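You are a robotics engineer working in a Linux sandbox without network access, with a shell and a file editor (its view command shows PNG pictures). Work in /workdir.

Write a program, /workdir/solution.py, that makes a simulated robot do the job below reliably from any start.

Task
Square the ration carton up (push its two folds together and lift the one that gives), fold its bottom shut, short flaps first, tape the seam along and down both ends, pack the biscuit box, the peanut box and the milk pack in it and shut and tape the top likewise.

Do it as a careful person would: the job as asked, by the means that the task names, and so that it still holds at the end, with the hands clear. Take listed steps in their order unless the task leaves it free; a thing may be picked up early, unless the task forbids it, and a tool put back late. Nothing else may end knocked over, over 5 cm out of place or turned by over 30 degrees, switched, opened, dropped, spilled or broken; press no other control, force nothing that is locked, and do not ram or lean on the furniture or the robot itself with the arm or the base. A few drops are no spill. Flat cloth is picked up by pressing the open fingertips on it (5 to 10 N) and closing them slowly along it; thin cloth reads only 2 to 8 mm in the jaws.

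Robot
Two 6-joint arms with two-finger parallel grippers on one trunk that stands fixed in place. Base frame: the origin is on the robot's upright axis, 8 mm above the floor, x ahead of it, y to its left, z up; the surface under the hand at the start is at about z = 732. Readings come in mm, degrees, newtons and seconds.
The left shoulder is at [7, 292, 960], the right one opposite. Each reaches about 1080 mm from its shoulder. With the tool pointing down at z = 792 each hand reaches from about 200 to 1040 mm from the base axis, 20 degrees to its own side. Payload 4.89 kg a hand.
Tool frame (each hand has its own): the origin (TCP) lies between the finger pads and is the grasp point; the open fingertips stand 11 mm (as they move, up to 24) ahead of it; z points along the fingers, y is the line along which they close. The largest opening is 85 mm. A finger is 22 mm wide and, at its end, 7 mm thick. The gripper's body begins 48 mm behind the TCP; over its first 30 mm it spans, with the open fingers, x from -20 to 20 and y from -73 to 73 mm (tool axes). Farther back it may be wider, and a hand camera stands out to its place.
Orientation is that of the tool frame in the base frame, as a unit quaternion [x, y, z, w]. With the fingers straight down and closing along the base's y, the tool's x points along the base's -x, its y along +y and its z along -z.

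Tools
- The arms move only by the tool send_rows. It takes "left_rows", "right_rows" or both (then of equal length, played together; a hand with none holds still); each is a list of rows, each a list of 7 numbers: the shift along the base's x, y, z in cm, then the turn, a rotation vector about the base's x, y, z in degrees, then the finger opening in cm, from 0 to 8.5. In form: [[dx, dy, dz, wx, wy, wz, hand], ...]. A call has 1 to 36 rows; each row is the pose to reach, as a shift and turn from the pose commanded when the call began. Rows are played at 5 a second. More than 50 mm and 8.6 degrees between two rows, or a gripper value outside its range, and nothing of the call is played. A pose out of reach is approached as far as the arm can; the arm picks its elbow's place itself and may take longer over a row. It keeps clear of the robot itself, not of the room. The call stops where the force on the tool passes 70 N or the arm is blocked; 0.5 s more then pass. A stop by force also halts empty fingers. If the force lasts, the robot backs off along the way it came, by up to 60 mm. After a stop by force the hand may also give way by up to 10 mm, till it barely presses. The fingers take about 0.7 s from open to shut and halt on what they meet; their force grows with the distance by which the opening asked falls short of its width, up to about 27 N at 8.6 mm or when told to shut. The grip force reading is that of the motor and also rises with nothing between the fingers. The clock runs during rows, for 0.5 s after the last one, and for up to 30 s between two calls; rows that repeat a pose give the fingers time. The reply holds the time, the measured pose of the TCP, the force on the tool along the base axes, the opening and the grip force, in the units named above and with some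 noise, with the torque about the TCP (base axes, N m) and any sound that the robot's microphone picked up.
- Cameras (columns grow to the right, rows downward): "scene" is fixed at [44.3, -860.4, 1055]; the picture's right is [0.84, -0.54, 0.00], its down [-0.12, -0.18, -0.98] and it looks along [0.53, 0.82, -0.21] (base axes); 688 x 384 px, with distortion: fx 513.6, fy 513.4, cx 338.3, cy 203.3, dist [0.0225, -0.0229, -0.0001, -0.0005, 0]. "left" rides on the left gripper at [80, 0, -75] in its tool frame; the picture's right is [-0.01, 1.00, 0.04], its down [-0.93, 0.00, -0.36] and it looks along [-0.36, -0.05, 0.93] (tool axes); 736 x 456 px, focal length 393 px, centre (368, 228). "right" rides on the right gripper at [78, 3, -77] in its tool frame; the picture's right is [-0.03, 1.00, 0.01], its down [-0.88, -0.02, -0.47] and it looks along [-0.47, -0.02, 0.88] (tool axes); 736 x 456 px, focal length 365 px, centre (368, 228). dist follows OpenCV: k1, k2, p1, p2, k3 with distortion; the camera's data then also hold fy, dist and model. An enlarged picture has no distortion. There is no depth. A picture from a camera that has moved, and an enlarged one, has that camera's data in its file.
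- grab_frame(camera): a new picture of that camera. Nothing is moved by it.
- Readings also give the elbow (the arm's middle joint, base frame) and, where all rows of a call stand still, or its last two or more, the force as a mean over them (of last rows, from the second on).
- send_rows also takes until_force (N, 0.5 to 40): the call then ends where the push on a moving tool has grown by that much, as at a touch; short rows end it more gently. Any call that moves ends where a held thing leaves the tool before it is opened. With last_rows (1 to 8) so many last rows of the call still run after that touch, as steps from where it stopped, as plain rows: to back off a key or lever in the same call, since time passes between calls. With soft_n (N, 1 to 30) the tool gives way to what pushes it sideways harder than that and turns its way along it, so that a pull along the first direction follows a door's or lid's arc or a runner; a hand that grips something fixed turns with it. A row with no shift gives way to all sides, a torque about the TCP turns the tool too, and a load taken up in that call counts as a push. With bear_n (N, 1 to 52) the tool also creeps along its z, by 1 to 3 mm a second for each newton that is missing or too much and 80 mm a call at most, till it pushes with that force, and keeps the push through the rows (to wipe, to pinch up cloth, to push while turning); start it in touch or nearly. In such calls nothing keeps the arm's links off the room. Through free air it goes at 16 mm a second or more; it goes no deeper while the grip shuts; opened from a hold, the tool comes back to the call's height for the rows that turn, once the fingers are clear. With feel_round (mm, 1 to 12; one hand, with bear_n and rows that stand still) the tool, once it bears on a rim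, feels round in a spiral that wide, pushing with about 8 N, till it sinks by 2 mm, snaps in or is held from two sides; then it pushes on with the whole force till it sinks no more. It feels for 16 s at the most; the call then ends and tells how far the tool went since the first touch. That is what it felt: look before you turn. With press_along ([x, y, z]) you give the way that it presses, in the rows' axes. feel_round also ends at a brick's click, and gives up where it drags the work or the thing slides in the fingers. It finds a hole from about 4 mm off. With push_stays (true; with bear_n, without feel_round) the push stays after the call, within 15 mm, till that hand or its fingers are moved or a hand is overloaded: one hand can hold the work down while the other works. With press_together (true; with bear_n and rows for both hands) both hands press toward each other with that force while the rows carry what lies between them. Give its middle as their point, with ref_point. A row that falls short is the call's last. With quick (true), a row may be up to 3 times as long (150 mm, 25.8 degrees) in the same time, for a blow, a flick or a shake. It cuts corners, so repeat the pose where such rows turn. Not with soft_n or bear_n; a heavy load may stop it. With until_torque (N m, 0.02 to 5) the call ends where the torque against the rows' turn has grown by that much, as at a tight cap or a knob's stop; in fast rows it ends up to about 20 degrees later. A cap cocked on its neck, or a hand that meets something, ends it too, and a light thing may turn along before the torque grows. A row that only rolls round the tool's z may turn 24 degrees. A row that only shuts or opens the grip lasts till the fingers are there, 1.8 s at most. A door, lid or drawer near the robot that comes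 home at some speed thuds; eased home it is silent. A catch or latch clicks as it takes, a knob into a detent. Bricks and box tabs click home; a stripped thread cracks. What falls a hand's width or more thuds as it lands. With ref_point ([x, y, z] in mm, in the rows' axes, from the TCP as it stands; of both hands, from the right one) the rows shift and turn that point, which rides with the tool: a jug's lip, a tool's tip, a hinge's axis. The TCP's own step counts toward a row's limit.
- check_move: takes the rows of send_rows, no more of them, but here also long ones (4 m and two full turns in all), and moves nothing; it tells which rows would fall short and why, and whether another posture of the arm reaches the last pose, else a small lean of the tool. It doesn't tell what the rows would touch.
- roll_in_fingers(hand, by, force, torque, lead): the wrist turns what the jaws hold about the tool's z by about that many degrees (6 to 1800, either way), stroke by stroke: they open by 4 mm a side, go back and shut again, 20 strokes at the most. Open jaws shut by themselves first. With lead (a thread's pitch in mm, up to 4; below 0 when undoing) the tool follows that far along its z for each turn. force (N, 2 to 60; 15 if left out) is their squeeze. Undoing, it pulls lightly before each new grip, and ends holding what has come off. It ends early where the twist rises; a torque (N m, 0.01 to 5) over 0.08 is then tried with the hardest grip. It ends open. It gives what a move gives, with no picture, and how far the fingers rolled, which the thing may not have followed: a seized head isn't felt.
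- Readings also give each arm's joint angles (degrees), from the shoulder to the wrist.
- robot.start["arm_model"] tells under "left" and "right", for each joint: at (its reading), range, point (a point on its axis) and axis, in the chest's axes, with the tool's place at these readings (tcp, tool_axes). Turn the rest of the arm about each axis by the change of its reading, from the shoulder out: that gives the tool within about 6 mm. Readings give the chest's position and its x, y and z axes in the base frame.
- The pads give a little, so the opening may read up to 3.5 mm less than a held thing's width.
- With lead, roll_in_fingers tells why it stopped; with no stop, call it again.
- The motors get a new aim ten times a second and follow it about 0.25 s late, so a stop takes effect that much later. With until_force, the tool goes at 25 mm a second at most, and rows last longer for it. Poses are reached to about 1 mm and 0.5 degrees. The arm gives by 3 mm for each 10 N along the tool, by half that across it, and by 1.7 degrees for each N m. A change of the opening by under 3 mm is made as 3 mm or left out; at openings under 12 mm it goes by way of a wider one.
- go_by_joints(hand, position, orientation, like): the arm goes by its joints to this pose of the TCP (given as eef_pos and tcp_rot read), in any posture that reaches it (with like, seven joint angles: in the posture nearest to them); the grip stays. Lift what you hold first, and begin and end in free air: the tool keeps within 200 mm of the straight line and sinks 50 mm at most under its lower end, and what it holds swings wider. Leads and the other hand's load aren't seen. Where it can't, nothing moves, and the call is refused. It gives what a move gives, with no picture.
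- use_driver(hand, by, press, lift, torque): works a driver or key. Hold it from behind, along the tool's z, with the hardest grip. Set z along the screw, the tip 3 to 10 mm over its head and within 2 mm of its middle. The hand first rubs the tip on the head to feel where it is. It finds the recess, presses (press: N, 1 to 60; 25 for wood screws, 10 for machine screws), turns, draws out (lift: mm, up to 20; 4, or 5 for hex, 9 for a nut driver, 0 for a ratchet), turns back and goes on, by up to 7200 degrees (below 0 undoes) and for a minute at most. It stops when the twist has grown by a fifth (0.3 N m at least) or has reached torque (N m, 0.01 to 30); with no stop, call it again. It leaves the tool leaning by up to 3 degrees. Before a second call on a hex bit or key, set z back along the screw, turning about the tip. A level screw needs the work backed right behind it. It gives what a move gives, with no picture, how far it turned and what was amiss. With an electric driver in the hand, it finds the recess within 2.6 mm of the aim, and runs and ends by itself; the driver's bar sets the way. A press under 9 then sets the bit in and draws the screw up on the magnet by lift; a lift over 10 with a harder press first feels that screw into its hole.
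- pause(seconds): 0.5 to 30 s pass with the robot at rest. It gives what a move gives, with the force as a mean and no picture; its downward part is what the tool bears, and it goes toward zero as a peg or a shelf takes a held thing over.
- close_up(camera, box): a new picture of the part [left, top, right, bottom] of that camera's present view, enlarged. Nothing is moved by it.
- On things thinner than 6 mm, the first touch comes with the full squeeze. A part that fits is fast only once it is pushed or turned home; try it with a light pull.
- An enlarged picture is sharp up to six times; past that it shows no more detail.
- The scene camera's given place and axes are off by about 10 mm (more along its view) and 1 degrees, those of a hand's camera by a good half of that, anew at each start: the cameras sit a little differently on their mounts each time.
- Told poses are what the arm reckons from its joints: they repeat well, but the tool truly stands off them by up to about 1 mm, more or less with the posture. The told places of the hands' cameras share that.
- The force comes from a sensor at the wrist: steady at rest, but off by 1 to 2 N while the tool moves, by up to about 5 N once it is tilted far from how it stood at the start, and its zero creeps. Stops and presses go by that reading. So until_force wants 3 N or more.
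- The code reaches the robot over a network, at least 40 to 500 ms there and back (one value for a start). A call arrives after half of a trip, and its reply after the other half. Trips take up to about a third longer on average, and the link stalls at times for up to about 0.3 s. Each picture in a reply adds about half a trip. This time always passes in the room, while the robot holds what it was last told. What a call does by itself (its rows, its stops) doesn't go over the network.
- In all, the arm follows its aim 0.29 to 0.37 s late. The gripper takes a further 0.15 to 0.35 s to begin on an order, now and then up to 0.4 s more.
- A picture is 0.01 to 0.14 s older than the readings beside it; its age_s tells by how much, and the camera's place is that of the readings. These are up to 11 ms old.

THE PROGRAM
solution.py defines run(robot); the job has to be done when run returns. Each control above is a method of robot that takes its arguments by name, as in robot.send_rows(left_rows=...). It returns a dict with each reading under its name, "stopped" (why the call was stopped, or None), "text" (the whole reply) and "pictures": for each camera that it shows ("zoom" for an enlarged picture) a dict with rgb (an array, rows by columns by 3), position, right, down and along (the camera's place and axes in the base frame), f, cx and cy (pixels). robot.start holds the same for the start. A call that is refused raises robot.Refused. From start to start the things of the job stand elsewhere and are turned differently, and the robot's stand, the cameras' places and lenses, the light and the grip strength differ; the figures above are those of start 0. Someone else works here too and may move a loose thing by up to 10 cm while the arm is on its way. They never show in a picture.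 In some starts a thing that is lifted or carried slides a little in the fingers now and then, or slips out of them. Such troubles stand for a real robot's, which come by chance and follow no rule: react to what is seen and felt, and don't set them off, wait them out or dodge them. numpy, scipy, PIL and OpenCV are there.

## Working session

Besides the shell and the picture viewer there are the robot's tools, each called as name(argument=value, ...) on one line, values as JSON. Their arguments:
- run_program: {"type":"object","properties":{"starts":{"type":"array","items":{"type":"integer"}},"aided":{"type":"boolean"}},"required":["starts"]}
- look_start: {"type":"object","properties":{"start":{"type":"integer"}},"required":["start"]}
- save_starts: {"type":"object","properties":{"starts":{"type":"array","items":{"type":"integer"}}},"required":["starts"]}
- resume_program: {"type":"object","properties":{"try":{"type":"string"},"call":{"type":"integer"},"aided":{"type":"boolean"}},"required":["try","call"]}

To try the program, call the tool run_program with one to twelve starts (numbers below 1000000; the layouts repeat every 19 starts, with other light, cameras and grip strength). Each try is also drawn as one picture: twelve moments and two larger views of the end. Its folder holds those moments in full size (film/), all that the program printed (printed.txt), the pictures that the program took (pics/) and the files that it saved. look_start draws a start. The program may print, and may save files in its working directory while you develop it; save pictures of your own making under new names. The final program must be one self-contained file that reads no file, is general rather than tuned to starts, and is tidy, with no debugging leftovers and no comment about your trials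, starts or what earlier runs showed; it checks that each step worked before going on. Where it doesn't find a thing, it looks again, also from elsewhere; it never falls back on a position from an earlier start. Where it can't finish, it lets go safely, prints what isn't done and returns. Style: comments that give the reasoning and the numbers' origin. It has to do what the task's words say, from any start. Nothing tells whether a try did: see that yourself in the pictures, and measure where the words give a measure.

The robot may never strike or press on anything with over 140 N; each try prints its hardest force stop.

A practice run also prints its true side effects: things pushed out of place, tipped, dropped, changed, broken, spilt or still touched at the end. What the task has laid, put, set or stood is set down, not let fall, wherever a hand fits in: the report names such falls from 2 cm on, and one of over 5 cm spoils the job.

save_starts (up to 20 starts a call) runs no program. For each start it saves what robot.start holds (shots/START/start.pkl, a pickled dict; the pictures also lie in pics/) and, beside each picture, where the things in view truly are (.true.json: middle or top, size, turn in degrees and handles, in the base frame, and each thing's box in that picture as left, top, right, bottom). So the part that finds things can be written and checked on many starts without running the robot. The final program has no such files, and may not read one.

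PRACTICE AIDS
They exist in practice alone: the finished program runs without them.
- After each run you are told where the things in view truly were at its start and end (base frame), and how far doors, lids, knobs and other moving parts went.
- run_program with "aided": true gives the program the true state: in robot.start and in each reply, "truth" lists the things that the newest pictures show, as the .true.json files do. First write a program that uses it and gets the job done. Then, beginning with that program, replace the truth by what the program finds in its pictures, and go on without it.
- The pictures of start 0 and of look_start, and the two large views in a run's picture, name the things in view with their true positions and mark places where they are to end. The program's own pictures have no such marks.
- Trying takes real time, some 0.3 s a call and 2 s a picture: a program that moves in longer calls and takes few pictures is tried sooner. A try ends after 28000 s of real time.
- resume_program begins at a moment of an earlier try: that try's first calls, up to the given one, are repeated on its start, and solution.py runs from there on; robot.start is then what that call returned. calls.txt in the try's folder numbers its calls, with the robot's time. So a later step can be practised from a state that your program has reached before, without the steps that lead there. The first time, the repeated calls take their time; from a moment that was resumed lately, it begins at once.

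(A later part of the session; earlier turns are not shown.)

```bash
cd /workdir && wc -l src/*.py dev/*.py && cat dev/mk.sh && cat src/a_geo.py
```

```text
   234 src/a_geo.py
   165 src/b_paths.py
   223 src/c_plan.py
   297 src/d_vision.py
   166 src/e_hands.py
   118 src/f_scene.py
     6 src/g_job.py
    34 dev/cstat.py
    24 dev/e1.py
    37 dev/e10.py
    30 dev/e11.py
    18 dev/e12.py
    32 dev/e13.py
    30 dev/e14.py
    31 dev/e15.py
    26 dev/e16.py
    41 dev/e17.py
    22 dev/e18.py
    28 dev/e19.py
    19 dev/e2.py
     9 dev/e20.py
    28 dev/e3.py
    38 dev/e4.py
    36 dev/e5.py
    17 dev/e6.py
    45 dev/e7.py
    24 dev/e8.py
    35 dev/e9.py
    32 dev/feas.py
     6 dev/fitbody.py
    30 dev/fitself.py
    53 dev/geo.py
    17 dev/kin.py
    12 dev/lay.py
    93 dev/lib0.py
    17 dev/mktruth.py
    15 dev/mont.py
    52 dev/off.py
    13 dev/t1.py
     6 dev/t2.py
     7 dev/t3.py
    13 dev/t4.py
     8 dev/t5.py
    12 dev/t6.py
    13 dev/t7.py
    36 dev/tail.py
    16 dev/tmap.py
    19 dev/tplan.py
    21 dev/vis0.py
  2304 total
#!/bin/bash
# mk.sh        -> solution.py with the dev tail;  mk.sh final -> the plain program
cd /workdir; cat src/*.py > solution.py
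[ "$1" = final ] || cat dev/tail.py "$@" >> solution.py
python3 -c "import ast;ast.parse(open('solution.py').read())"
"""Erect, tape, pack and close the ration carton.

Lengths are in mm, angles in degrees, forces in N. A pose is a 4 x 4 matrix in the base frame
unless said otherwise. The file has five parts: geometry and a model of the arms, the hands'
paths for each step, the planner that picks places where those paths fit, vision, and the job.
"""
import itertools

import cv2
import numpy as np
from scipy import ndimage
from scipy.optimize import least_squares
from scipy.spatial import ConvexHull
from scipy.spatial.transform import Rotation

# ------------------------------------------------------------------------------------- geometry

X, Y, Z = np.eye(3)
HANDS = ("left", "right")
inv = np.linalg.inv
norm = np.linalg.norm


class Trouble(Exception):
    """A step did not come out as it should."""


def sind(angle):
    return np.sin(np.radians(angle))


def cosd(angle):
    return np.cos(np.radians(angle))


def wrap(angle, period=360):
    return (angle + period / 2) % period - period / 2


def shift(x=0.0, y=0.0, z=0.0):
    pose = np.eye(4)
    pose[:3, 3] = x, y, z
    return pose


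def turn(axis, angle=1.0):
    pose = np.eye(4)
    pose[:3, :3] = cv2.Rodrigues(np.radians(np.asarray(axis, float) * angle))[0]
    return pose


def place(x, y, z, yaw):
    return shift(x, y, z) @ turn(Z, yaw)


def yaw_of(pose):
    return np.degrees(np.arctan2(pose[1, 0], pose[0, 0]))


def apply(pose, points):
    """Points carried by one pose or by each of many."""
    return np.asarray(points, float) @ np.swapaxes(pose[..., :3, :3], -1, -2) + pose[..., None, :3, 3]


def difference(a, b):
    """Shift and rotation vector, in base axes, that lead from pose a to pose b."""
    return b[:3, 3] - a[:3, 3], Rotation.from_matrix(b[:3, :3] @ a[:3, :3].T).as_rotvec(degrees=True)


def blend(a, b, part):
    step, spin = difference(a, b)
    pose = turn(spin, part) @ a
    pose[:3, 3] = a[:3, 3] + part * step
    return pose


def refine(path, mm, degrees):
    """Fill in a path of pose tuples so that no step is longer than given; the first is left out."""
    fine = []
    for here, there in zip(path, path[1:]):
        sizes = [max(norm(s) / mm, norm(r) / degrees) for s, r in map(difference, here, there)]
        count = max(1, int(np.ceil(max(sizes) - 1e-6)))
        fine += [[blend(a, b, (k + 1) / count) for a, b in zip(here, there)] for k in range(count)]
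    return fine


def past_corner(a, b):
    return np.hypot(np.maximum(a, 0), np.maximum(b, 0)) + np.minimum(np.maximum(a, b), 0)


class Block:
    """A cuboid of that size standing on the origin of its pose; its upright edges may be rounded."""

    def __init__(self, pose, size, rounding=0.0):
        self.pose, self.size, self.rounding = pose, np.asarray(size, float), rounding

    def distance(self, points):
        x, y, z = np.moveaxis(abs((points - self.pose[:3, 3]) @ self.pose[:3, :3] - self.size * Z / 2) - self.size / 2, -1, 0)
        return past_corner(past_corner(x + self.rounding, y + self.rounding) - self.rounding, z)

    def corners(self):
        return apply(self.pose, self.size * list(itertools.product((-.5, .5), (-.5, .5), (0, 1))))


# ----------------------------------------------------------------------------------- the things

# The carton is a standard slotted case; the creases hinge at the board's inner face.
LENGTH, WIDTH, HEIGHT, BOARD, FLAP = 210.0, 140.0, 114.5, 3.5, 71.0
END, SIDE = LENGTH / 2 + BOARD, WIDTH / 2 + BOARD       # from its middle to the walls' outer faces
CREASE = 55.5                                           # from its middle to a long flap's crease
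SHORT_DROP = 4.0                                        # the short flaps hinge that much lower
SPAN = CREASE + FLAP                                    # from its middle to the open flaps' edges
RIM_INVERTED, RIM_UPRIGHT = SPAN + CREASE, HEIGHT / 2 + CREASE      # upper creases over the table
# The flat's frame lies under the middle of its lower long wall, x toward the fold that gives,
# y toward the top flaps. A standing carton's frame lies under its middle, x along the seam.
FLAT_MIDDLE = shift(WIDTH / 2)
FLAT_SIZE = (LENGTH + WIDTH, 2 * SPAN, 11.0)

# The tape gun's frame: on the side plate that it lies on, x toward the nose.
ROLL, ROLL_RADIUS, HUB_RADIUS, ROLL_TOP = (36.0, 9.5), 54.5, 38.0, 54.0
ROLLER, ROLLER_RADIUS, TAPE_WIDTH = (141.0, -50.0, 28.0), 12.5, 48.0
HANDLE, HANDLE_SIZE = shift(-87, -18, 13), (127.0, 21.0, 30.0)
GUN_BALLS = np.array([[36, 9, 28, 58], [95, -22, 28, 34], [135, -44, 28, 29], [-132, -18, 28, 22]], float)

# The leaflet is an A3 sheet on a stand; its frame lies under the middle of its lower edge, x to its back.
LEAFLET_WIDTH, LEAFLET_HEIGHT, LEAFLET_LEAN = 420.0, 297.0, 27.0


def gun_blocks(pose):
    return [Block(pose @ shift(*ROLL), (110, 110, 58), 55), Block(pose @ place(108, -26, 0, -35), (104, 56, 54), 20),
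            Block(pose @ HANDLE, HANDLE_SIZE)]


def leaflet_blocks(pose):
    return [Block(pose @ turn(Y, LEAFLET_LEAN) @ shift(60), (120, LEAFLET_WIDTH, LEAFLET_HEIGHT))]


def outline(length, width, z=0.0, count=6):
    """Points round a level rectangle."""
    ring = np.array([[1, 1], [-1, 1], [-1, -1], [1, -1], [1, 1]]) * [length / 2, width / 2]
    points = np.concatenate([np.linspace(a, b, count, endpoint=False) for a, b in zip(ring, ring[1:])])
    return np.c_[points, np.full(len(points), z)]


# ------------------------------------------------------------------------------------- the arms

# Link lengths and places are those of robot.start["arm_model"]; the radii wrap the visible shells.
UPPER_ARM, FOREARM, WRIST_SIDE, WRIST_LINK, WRIST_TO_TCP = 425.0, 392.0, 134.0, 100.0, 242.0
ARM_BASE = {"left": np.array([60.0, 420.0, 960.0]), "right": np.array([60.0, -420.0, 960.0])}
UPPER_BALLS, FORE_BALLS, ARM_BALLS = 8, 19, 27          # where each part ends in an arm's list of balls
OPEN, SHUT = 85.0, 0.0
PAD = 11.0                                              # half a finger's width


def tip_ahead(opening):
    """How far the fingertips stand ahead of the TCP; the linkage draws them back as it opens."""
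    return np.interp(opening, (0, 22, 45, 65, 85), (24.2, 24, 22, 18, 11))


def hand_balls(opening):
    """Gripper, camera and plug block as balls (x, y, z, radius) in the tool's frame."""
    wide = opening / OPEN
    jaw = [(opening / 2 + 2, tip_ahead(opening) - 8, 9), (opening / 2 + 6, -6, 12),
           (20 + 37 * wide, -32, 18), (42 + 13 * wide, -62, 20)]
    body = [(0, 0, -75, 30), (0, 0, -120, 40), (0, 0, -165, 40), (79, 0, -92, 20), (-38, 0, -97, 24)]
    return np.array([(0, s * y, z, r) for y, z, r in jaw for s in (1, -1)] + body, float)


def ball_gap(a, a_radii, b, b_radii):
    square = (a * a).sum(2)[:, :, None] + (b * b).sum(2)[:, None] - 2 * a @ b.transpose(0, 2, 1)
    return (np.sqrt(np.maximum(square, 0)) - a_radii[:, None] - b_radii).min((1, 2))


def arm_balls(hand, poses, tool):
    """Solve the elbow-up posture for many poses. Returns the balls of arm and tool and what is left
    to the joints' ends and to the robot's own body, a degree counting as 3 mm."""
    def dot(a, b):
        return (a * b).sum(1)

    side, base = (1 if hand == "left" else -1), ARM_BASE[hand]
    x, z = poses[:, :3, 0], poses[:, :3, 2]
    wrist = poses[:, :3, 3] - WRIST_TO_TCP * z
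    out = wrist - base
    pan = np.arctan2(out[:, 1], out[:, 0]) + side * np.arcsin(np.minimum(1, WRIST_SIDE / norm(out[:, :2], axis=1)))
    ahead = np.stack([np.cos(pan), np.sin(pan), 0 * pan], 1)
    across = np.cross(Z, ahead)
    link = np.cross(z, across)
    link /= norm(link, axis=1, keepdims=True) + 1e-9
    knuckle = wrist - WRIST_LINK * link
    far, high = dot(knuckle - base, ahead), knuckle[:, 2] - base[2]
    stretch = np.hypot(far, high)
    bend = np.arccos(np.clip((stretch ** 2 - UPPER_ARM ** 2 - FOREARM ** 2) / (2 * UPPER_ARM * FOREARM), -1, 1))
    lift = np.arctan2(far, high) - np.arctan2(FOREARM * np.sin(bend), UPPER_ARM + FOREARM * np.cos(bend))
    elbow = base + UPPER_ARM * (ahead * np.sin(lift)[:, None] + Z * np.cos(lift)[:, None])
    pitch = np.degrees(lift + bend + np.arctan2(link[:, 2], dot(link, ahead)))
    swing = np.degrees(np.arccos(abs(dot(z, across)).clip(0, 1)))
    roll = np.degrees(np.arctan2(dot(x, np.cross(link, z)), -dot(x, link)))

    inner, cuff = -side * 138 * across, knuckle + side * 127 * across
    links = [(base + inner, elbow + inner, 55, 8), (elbow + inner / 2, elbow, 55, 2), (elbow, cuff, 42, 9),
             (cuff, knuckle, 44, 4), (knuckle, wrist, 44, 3), (wrist - 45 * z, wrist, 42, 1)]
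    balls = np.concatenate([np.linspace(a, b, n, axis=1) for a, b, _, n in links] + [apply(poses, tool[:, :3])], 1)
    radii = np.concatenate([[r] * n for _, _, r, n in links] + [tool[:, 3]])

    # The body: a mast behind the middle, the bench under both arms, and the arm's own foot.
    mast = norm(balls[..., :2] - (-20, 0), axis=2) - 35
    bench = np.maximum(balls[..., 0] - 175, balls[..., 2] - 800)
    foot = np.maximum(norm(balls[..., :2] - base[:2], axis=2) - 75, balls[..., 2] - 1030)
    foot[:, :FORE_BALLS] = np.inf
    spare = [800 - stretch, stretch - 152, 3 * (swing - 18), 3 * (172 - abs(roll)), 3 * (165 - abs(pitch - 103)),
             (np.minimum.reduce([mast, bench, foot]) - radii).min(1),
             ball_gap(balls[:, :UPPER_BALLS], radii[:UPPER_BALLS], balls[:, ARM_BALLS:], radii[ARM_BALLS:])]
    return balls, radii, np.min(spare, 0)


def clearance(poses, tools, blocks, table, moving=HANDS):
    """The least room, in mm, at each of many postures. poses and tools are dicts by hand; a hand that is
    not moving only counts as being in the other's way."""
    spare, arms = [], []
    for hand in poses:
        balls, radii, own = arm_balls(hand, np.asarray(poses[hand]), tools[hand])
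        arms.append((balls, radii))
        if hand in moving:
            low, low_radii = balls[:, FORE_BALLS - 3:], radii[FORE_BALLS - 3:]
            spare += [own, (balls[:, :ARM_BALLS, 2] - radii[:ARM_BALLS]).min(1) - table]
            spare += [(block.distance(low) - low_radii).min(1) for block in blocks]
    if len(arms) == 2:
        (a, ra), (b, rb) = arms
        # The controller keeps about 20 mm round the links; the two grippers may come closer.
        ra, rb = (r + 15 * (np.arange(len(r)) < ARM_BALLS) for r in (ra, rb))
        spare.append(ball_gap(a, ra, b, rb))
    return np.min(spare, 0)
```

```bash
cd /workdir && cat src/b_paths.py
```

```text
# ------------------------------------------------------------------------------------ the paths
# Each path is a list of (left pose, right pose) in the frame of the flat or of the standing carton.

def finger(x, y, z, azimuth, tilt, opening=SHUT, edge=-PAD):
    """The pose with one edge of the fingertips at a point. The camera faces that azimuth and the wrist
    leans toward it, so edge -PAD leads in a push and edge +PAD is the lowest."""
    return place(x, y, z, azimuth) @ turn(Y, tilt) @ turn(X, 180) @ shift(-edge, 0, -tip_ahead(opening))


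def mirrored(pose):
    """The right hand's pose, and the left one's opposite it."""
    return [turn(Z, 180) @ pose, pose]


def drag_grip(axis, tilt):
    """Two fingertips on the flat, far enough apart to turn it against the table's friction."""
    return FLAT_MIDDLE @ turn(Z, axis) @ np.array(mirrored(finger(100, 0, 2 * BOARD, 0, tilt, edge=PAD)))


def fold_grip(push, height=0.0):
    """The fingers' edges at the flat's two folds. Flat faces would clamp both layers and lock it; an
    edge low on the fold that stays and one high on the fold that gives make it buckle open."""
    return [finger(-LENGTH / 2 + push, 0, 3 + height, 180, 6), finger(LENGTH / 2 + WIDTH - push, 0, 9 + height, 0, 15)]


def opened_to(angle):
    """The fingers in both folds with the short walls at that angle. The push that starts the opening
    fades out; past square the lower fold rises too, so that the hands stay apart."""
    push = np.interp(angle, (5, 10, 20, 30, 50, 90), (9, 7, 4, 2, 0, -1))
    low_tilt, high_tilt = np.interp(angle, (55, 88), (6, 27)), np.interp(angle, (45, 85), (15, 30))
    rock = max(np.degrees((2 * PAD * sind(low_tilt) - 2.3) / LENGTH), angle - 88)
    pivot = np.array([LENGTH / 2, 0, 3.3])
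    low = pivot + LENGTH * (Z * sind(rock) - X * cosd(rock))
    high = pivot + WIDTH * (X * cosd(angle - rock) + Z * sind(angle - rock))
    inward = push * (high - low) / norm(high - low)
    return [finger(*(low + inward), 180, low_tilt), finger(*(high - inward), 0, high_tilt)]


def off_folds():
    """Straight out of the folds: back along the arc the fingers would drag the carton with them."""
    return [[finger(-118, 0, 12, 180, 27), finger(125, 0, 150, 0, 30)],
            [finger(-135, 0, 30, 180, 30), finger(150, 0, 155, 0, 30)],
            [finger(-140, 0, 130, 180, 30), finger(150, 0, 190, 0, 30)]]


SQUEEZE_OPENING = 70.0      # four fingertips that far apart carry the carton's weight without twisting


def quarter_turn(half, profile, way, lean, tilt):
    """Squeeze two opposite walls, half from the middle along x, and roll the carton by 90 degrees about x
    in that way (1 or -1). profile holds its corners (y, z) round the walls' middle; lean shifts the
    wrists' sweep. Returns the parts: approach, squeeze, carry, set down, let go."""
    def hands(angle, gap, air):
        height = max(-(y * sind(way * angle) + z * cosd(way * angle)) for y, z in profile) + air
        frame = shift(z=height) @ turn(X, way * (angle - 45) + lean)
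        return [frame @ pose for pose in mirrored(finger(half + gap, 0, 0, 0, tilt, SQUEEZE_OPENING))]

    grip = -4                                           # the arms' give makes about 12 N of this
    return ([hands(0, 25, 70), hands(0, 22, 0)], [hands(0, grip, 0)],
            [hands(angle, grip, 14) for angle in range(0, 91, 10)], [hands(90, grip, 0.5)],
            [hands(90, 6, 0.5), hands(90, 22, 3), hands(90, 30, 70)])


TUBE_PROFILE = list(itertools.product((-SPAN, SPAN), (-SIDE, SIDE)))


def turn_over_parts(second, way, lean, tilt):
    """One of the two quarter turns, end over end and held by the long walls, that bring the top up."""
    lying = itertools.product((way * SPAN, -way * HEIGHT / 2), (-END, END))
    inverted = itertools.product((-END, END), (-SPAN, HEIGHT / 2))
    return [turn(Z, 90) @ np.array(part) for part in quarter_turn(SIDE, list(lying if second else inverted), way, lean, tilt)]


def flap_pinch(azimuth, roll, tilt):
    """One hand's grip on the upright flap at that azimuth of the inverted carton."""
    out = (SIDE if azimuth % 180 else END) - BOARD / 2
    return turn(Z, azimuth) @ finger(out, 0, 2 * SPAN - 30, roll, tilt, edge=0)


def on_flap(wall, crease, angle, tilt):
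    """A finger pushing the flap at +x inward to that angle from upright. On a flap that leans outward
    it follows the free edge; after that it bears 55 mm from the crease, for a light push."""
    radius, hinge = 55, wall - BOARD / 2
    if angle < 0:
        return finger(hinge + 2 - FLAP * sind(angle), 0, crease + FLAP * cosd(angle) + radius - FLAP, 0, tilt)
    heel = max(0, 2 * PAD * sind(angle + tilt - 90))    # past level the finger's other edge touches first
    return finger(hinge - radius * sind(angle) + BOARD / 2 * cosd(angle), 0,
                  crease + radius * cosd(angle) + BOARD / 2 * sind(angle) + heel, 0, tilt)


def short_flaps_at(rim, angle, swap, left_tilt, right_tilt):
    return [turn(Z, azimuth + 180 * swap) @ on_flap(END, rim - SHORT_DROP, angle, tilt)
            for azimuth, tilt in ((180, left_tilt), (0, right_tilt))]


def long_flaps_at(rim, angle, tilt):
    return mirrored(turn(Z, 90) @ on_flap(SIDE, rim, angle, tilt))


def spread_at(angle, tilt):
    """Both long top flaps pushed outward from inside."""
    radius = 58
    return mirrored(finger(0, SIDE - BOARD / 2 + radius * sind(angle) - BOARD / 2 * cosd(angle),
                           RIM_UPRIGHT + radius * cosd(angle) + BOARD / 2 * sind(angle), 90, tilt, edge=PAD))


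def goods_grip(size, azimuth, pitch, offset):
    """The tool's pose in the frame of a box or pack. The wrist pitches away from the camera, so that
    camera and plug block both fit between the carton's long walls; a tall pack is taken a little deeper."""
    return turn(Z, azimuth) @ shift(offset, 0, size[2] - (8 if size[2] > 60 else -1)) @ turn(Y, -pitch) @ turn(X, 180)


def goods_slot(end, azimuth):
    """Where a thing is let go in the carton: in the middle (end 0), or crosswise at an end (1 or -1). The
    knuckles keep the tool 70 mm from an end wall, so there it leans inward and the box is set down on an edge."""
    lean = 13 * end
    return shift(55 * end, 0, BOARD + abs(end) * (SHORT_DROP + 5)) @ turn(Y, -lean) @ turn(Z, azimuth)


def top_of(rim):
    """Height of the shut long flaps' outer face."""
    return rim + 2.5


def straddle(rim, along, azimuth, tilt, depth=0.0):
    """The open left hand with one finger on each long flap."""
    return finger(along, 0, top_of(rim) - depth, azimuth, tilt, OPEN, PAD)


def steady(rim, along, tilt, depth=0.0):
    """The open left hand on its own flap, beside the tape, to hold the carton against the roller."""
    return finger(along, -50, top_of(rim) - depth, -90, tilt, OPEN, PAD)


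def gun_grip(slant):
    """The tool's pose in the gun's frame: across the handle, the wrist slanted toward the butt. The grip
    is as near to the heavy roll as the fingers, and the camera behind the butt, allow."""
    return shift(np.interp(slant, (30, 45), (-48, -61)), HANDLE[1, 3], ROLLER[2]) @ turn(Y, 180 - slant) @ shift(z=-12)


def gun_at(along, height, elevation):
    """The upright gun with its roller's axis over the seam. It runs toward +x and its handle rises
    from there by the elevation."""
    return shift(along, 0, height) @ turn(Y, 180 - elevation) @ turn(X, -90) @ shift(*np.negative(ROLLER))


TAB = 54.0                  # how far down each end wall the roller goes; the leaflet shows about half way
AT_WALL = END + ROLLER_RADIUS
LAST_WALL, CUT = 44.0, 52.0     # elevations: the blade just clears the last wall, and it bites
HANDOVER = -20.0            # where the roller waits, with enough tape down to hold both flaps


def tape_start(rim, elevation):
    """The gun's way from over the seam to the foot of the strip."""
    top = top_of(rim)
    return [gun_at(HANDOVER - 10, top + 70, elevation), gun_at(HANDOVER - 10, top + 24, elevation),
            gun_at(-AT_WALL - 14, top + 28, elevation), gun_at(-AT_WALL - 14, top - TAB, elevation)]


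def tape_end(rim):
    """The gun's way off the carton after the cut."""
    top = top_of(rim)
    return [gun_at(AT_WALL + 16, top - TAB + 4, CUT), gun_at(AT_WALL + 16, top + 20, 62), gun_at(AT_WALL, top + 70, 75)]
```

```bash
cd /workdir && cat src/c_plan.py
```

```text
# ---------------------------------------------------------------------------------- the planner

ENOUGH = 35.0               # more room than this is no better


def tool_with(opening, load=None, balls=None):
    """A hand's balls, with those of a load whose pose in the tool's frame is given."""
    if load is None:
        return hand_balls(opening)
    return np.vstack([hand_balls(opening), np.c_[apply(load, balls[:, :3]), balls[:, 3]]])


class Step:
    """The ways to do one step, the preferred values of each option first. path(*option) gives a few
    key postures."""

    def __init__(self, path, choices, tools):
        self.options = list(itertools.product(*choices))
        self.cost = np.array([sum(ranks) for ranks in itertools.product(*(range(len(c)) for c in choices))])
        self.paths = np.array([path(*option) for option in self.options])
        self.tools = tools

    def best(self, frame, blocks):
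        """The room that the best way leaves with the work at that frame, and that way."""
        poses = (frame @ self.paths).reshape(-1, len(self.tools), 4, 4)
        room = clearance({hand: poses[:, k] for k, hand in enumerate(self.tools)}, self.tools, blocks, frame[2, 3])
        room = np.minimum(room.reshape(len(self.options), -1).min(1), ENOUGH)
        pick = np.argmax(room - self.cost)
        return room[pick], self.options[pick]


def both(opening):
    return {hand: hand_balls(opening) for hand in HANDS}


def erecting_steps(order):
    """order is 1 where the fold that gives lies at the right hand, else -1."""
    def squaring(aside):
        return shift(y=aside) @ np.array([fold_grip(-9), opened_to(50), opened_to(90), opened_to(135), *off_folds()])[:, ::order]

    def standing_up(lean, tilt):
        return np.concatenate(quarter_turn(END, TUBE_PROFILE, -1, lean, tilt))[[1, 3, 7, 12, 15, 16], ::order]

    return {"square": Step(squaring, [(0, 15, -15, 30, -30)], both(SHUT)),
            "stand": Step(standing_up, [(0, 10, -10, 20, -20), (35, 45)], both(SQUEEZE_OPENING))}


def closing_steps():
    rims = (RIM_INVERTED, RIM_UPRIGHT)

    def short(*option):
        return [shift(z=air) @ np.array(short_flaps_at(rim, angle, *option))
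                for rim in rims for angle, air in ((-15, 40), (90, 0), (130, 0))]

    def long(tilt):
        return [long_flaps_at(RIM_INVERTED, -20, tilt), long_flaps_at(RIM_INVERTED, 90, tilt),
                long_flaps_at(RIM_UPRIGHT, -75, tilt), long_flaps_at(RIM_UPRIGHT, 90, tilt)]

    def over(*option):
        return np.concatenate([np.concatenate(turn_over_parts(k, *option))[[0, 1, 7, 12, 15, 16]] for k in (0, 1)])

    return {"over": Step(over, [(1, -1), (0, 12, -12, 24, -24), (33, 45)], both(SQUEEZE_OPENING)),
            "short": Step(short, [(0, 1), (15, 28, 2, -10), (15, 28, 2, -10)], both(SHUT)),
            "long": Step(long, [(24, 34)], both(SHUT)),
            "spread": Step(lambda tilt: [spread_at(-25, tilt), spread_at(90, tilt)], [(12, 20, 28)], both(SHUT))}


def taping_steps(slant):
    grip = gun_grip(slant)
    tools = {"left": hand_balls(OPEN), "right": tool_with(HANDLE_SIZE[1], inv(grip), GUN_BALLS)}

    def first(along, azimuth, tilt, elevation):
        return [[straddle(rim, along, azimuth, tilt), gun @ grip] for rim in (RIM_INVERTED, RIM_UPRIGHT)
                for gun in tape_start(rim, elevation)[2:] + [gun_at(HANDOVER, top_of(rim) + 12, elevation)]]

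    def second(along, tilt):
        return [[steady(rim, along, tilt), gun @ grip] for rim in (RIM_INVERTED, RIM_UPRIGHT)
                for gun in (gun_at(AT_WALL, rim, LAST_WALL), gun_at(AT_WALL, rim - TAB, LAST_WALL), tape_end(rim)[0])]

    return {"tape end": Step(second, [(-40, -10), (35, 20, 45)], tools),
            "tape start": Step(first, [(80, 55), (0, -20, -35), (28, 18, 36), (80, 72, 90)], tools)}


class Slide:
    """The way to slide a thing with that rim over the table: straight, or round a corner."""
    DETOURS = np.array(list(itertools.product((0, -20, 20, -45, 45), (0, -20, 20, -45, 45), (0.5, 0.15))))

    def __init__(self, start, rim, period):
        self.start, self.rim, self.period = start, rim, period

    def best(self, frame, blocks):
        """As for a step; the way is a list of poses. Gliding past a thing takes 20 mm less room than
        working beside it."""
        first = np.array([*self.start[:2, 3], yaw_of(self.start)])
        change = np.array([*(frame - self.start)[:2, 3], wrap(yaw_of(frame) - first[2], self.period)])
        if abs(change).max() < 1:
            return ENOUGH, []
        vias = first + self.DETOURS[:, 2:] * change + self.DETOURS * (1, 1, 0)
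        ways = np.hstack([np.linspace(first, vias, 4, axis=1)[:, 1:], np.linspace(vias, first + change, 6, axis=1)[:, 1:]])
        x, y, yaw = np.moveaxis(ways[..., None], 2, 0)
        flat = x + 1j * y + np.exp(1j * np.radians(yaw)) * (self.rim @ (1, 1j, 0))
        points = np.stack([flat.real, flat.imag, 0 * flat.real + frame[2, 3] + self.rim[:, 2]], -1)
        room = np.minimum(20 + np.min([block.distance(points).min((1, 2)) for block in blocks], 0), ENOUGH)
        pick = np.argmax(room - norm(self.DETOURS[:, :2], axis=1) / 15)
        return room[pick], [place(x, y, frame[2, 3], yaw) for x, y, yaw in (first, vias[pick], first + change)]


class Bench:
    """What is known of the table: its height, and that it reaches under all that was found on it."""

    def __init__(self, height, points):
        self.height = height
        self.sides = ConvexHull(np.asarray(points)[:, :2]).equations

    def room(self, points):
        """Enough where all the points are on the table, and fast less where they may hang over."""
        return ENOUGH - 3 * max(0, (points[:, :2] @ self.sides[:, :2].T + self.sides[:, 2]).max())


def room_among(blocks, points):
    return min(block.distance(points).min() for block in blocks)


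def choose(candidates, steps, blocks):
    """Of (frame, cost, room for the carton) pick the one whose tightest step has the most room for its cost.
    Returns that room, the frame and the way to do each step."""
    best, worth, names = (-np.inf, None, None), -np.inf, list(steps)
    for frame, cost, room in sorted(candidates, key=lambda c: c[1] - c[2]):
        ways = {}
        for name in list(names):
            if room - cost <= worth:
                break
            spare, ways[name] = steps[name].best(frame, blocks)
            room = min(room, spare)
            if room - cost <= worth and name != "slide":    # this step will likely rule out the next one too
                names.insert(0, names.pop(names.index(name)))
        if room - cost > worth:
            best, worth = (room, frame, ways), room - cost
    return best


def plan_erecting(bench, flat, order, blocks):
    """Where to square the carton and stand it up: where it lies, or after a short drag."""
    middle, rim = flat @ FLAT_MIDDLE, apply(FLAT_MIDDLE, outline(*FLAT_SIZE, count=20))
    candidates = [(flat, 0, ENOUGH)]
    for dx, dy, off in itertools.product(range(-100, 201, 20), range(-120, 121, 20), range(-30, 31, 10)):
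        there = place(middle[0, 3] + dx, middle[1, 3] + dy, bench.height, off - 90 * order) @ inv(FLAT_MIDDLE)
        # The flaps may hang over the table's edge; the wall that the carton will rest on may not.
        room = min(bench.room(apply(there, np.vstack([outline(LENGTH, 2 * SIDE), (LENGTH / 2 + WIDTH, 0, 0)]))),
                   20 + room_among(blocks, apply(there, rim)))
        if room > 10:
            candidates.append((there, 6 + np.hypot(dx, dy) / 50 + abs(wrap(yaw_of(there) - yaw_of(flat))) / 30, room))
    return choose(candidates, {**erecting_steps(order), "slide": Slide(flat, rim, 360)}, blocks)


def gun_lift(gun, slant):
    """The right hand's poses over the lying gun's handle and on it."""
    grip = gun @ gun_grip(slant)
    return [shift(z=75) @ grip, grip]


def plan_work(bench, carton, gun, goods, blocks):
    """One place and turn of the carton at which it can be shut, taped, turned over and filled, and
    the slant of the grip on the gun. A steep slant gives the pads the longest hold on the handle."""
    rim, candidates = outline(2 * END, 2 * SIDE, 20, count=12), []
    for x, y, yaw in itertools.product(range(360, 841, 24), range(-360, 61, 24), range(160, 261, 10)):
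        there = place(x, y, bench.height, yaw)
        room = bench.room(apply(there, rim))
        if room > 0:
            # Its flaps swing out as it turns over, and the gripper has to get at the goods beside it.
            room = min(room, room_among(blocks, apply(there, np.vstack([rim, outline(340, 2 * SIDE, 150)]))),
                       Block(there, (2 * END, 2 * SIDE + 30, 100)).distance(goods).min() - 55)
        if room > 0:
            candidates.append((there, norm(there[:3, 3] - carton[:3, 3]) / 80, room))
    steps, best = {**closing_steps(), "slide": Slide(carton, rim, 180)}, (-np.inf, None, None, None)
    for slant in (45, 30, 15, 0):
        reach = 10 + clearance({"right": gun_lift(gun, slant)}, {"right": hand_balls(50)}, [], bench.height).min()
        if reach > best[0] and best[0] < 10:
            room, frame, ways = choose(candidates, {**taping_steps(slant), **steps}, blocks)
            if min(room, reach) > best[0] + 2:
                best = (min(room, reach), frame, ways, slant)
    return best


def plan_drag(route, blocks):
    """The two hands' grip, in the flat's frame, for sliding it along a route."""
    moves = inv(route[0]) @ np.array(route)
    step = Step(lambda *option: moves[:, None] @ drag_grip(*option), [(0, 25, -25, 180, 155, 205, 50, -50), (25, 35)], both(SHUT))
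    return drag_grip(*step.best(route[0], blocks)[1])


def best_hand(path, choices, opening, frame, blocks):
    """Which hand does a step alone, the other one being parked: the room, the hand and the way."""
    results = []
    for hand in HANDS:
        step = Step(lambda *option: np.array(path(*option))[:, None], choices, {hand: hand_balls(opening)})
        room, way = step.best(frame, blocks)
        results.append((room, hand, way))
    return max(results, key=lambda result: result[0] + 5 * (result[1] == "left"))


def plan_pinch(route, blocks):
    """The hand and its grip on a flap for sliding the standing carton along a route."""
    moves = inv(route[0]) @ np.array([pose for pose, in refine([[pose] for pose in route[:1] + route], 60, 20)])
    _, hand, way = best_hand(lambda *option: moves @ flap_pinch(*option), [(90, 270, 0, 180), (90, -90), (0, 25, -25)],
                             40, route[0], blocks)
    return hand, flap_pinch(*way)


def plan_packing(pose, size, end, carton, blocks):
    """For one of the goods: the room, the hand, its grip in the thing's frame and its pose in the carton."""
    def in_carton(azimuth, pitch, offset, side):
        return goods_slot(end, side - azimuth) @ goods_grip(size, azimuth, pitch, offset)

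    def path(*option):
        taking, placing = inv(carton) @ pose @ goods_grip(size, *option[:3]), in_carton(*option)
        return [taking, shift(z=60) @ taking, shift(z=130) @ taking, shift(z=215) @ placing]

    choices = [(0, 180), (14,), (8,)] if end else [(0, 180, 90, 270), (0, 15, 28), (0,)]
    room, hand, way = best_hand(path, choices + [(90, -90)], size[1 if end else 0] + 14, carton, blocks)
    return room, hand, goods_grip(size, *way[:3]), in_carton(*way)
```

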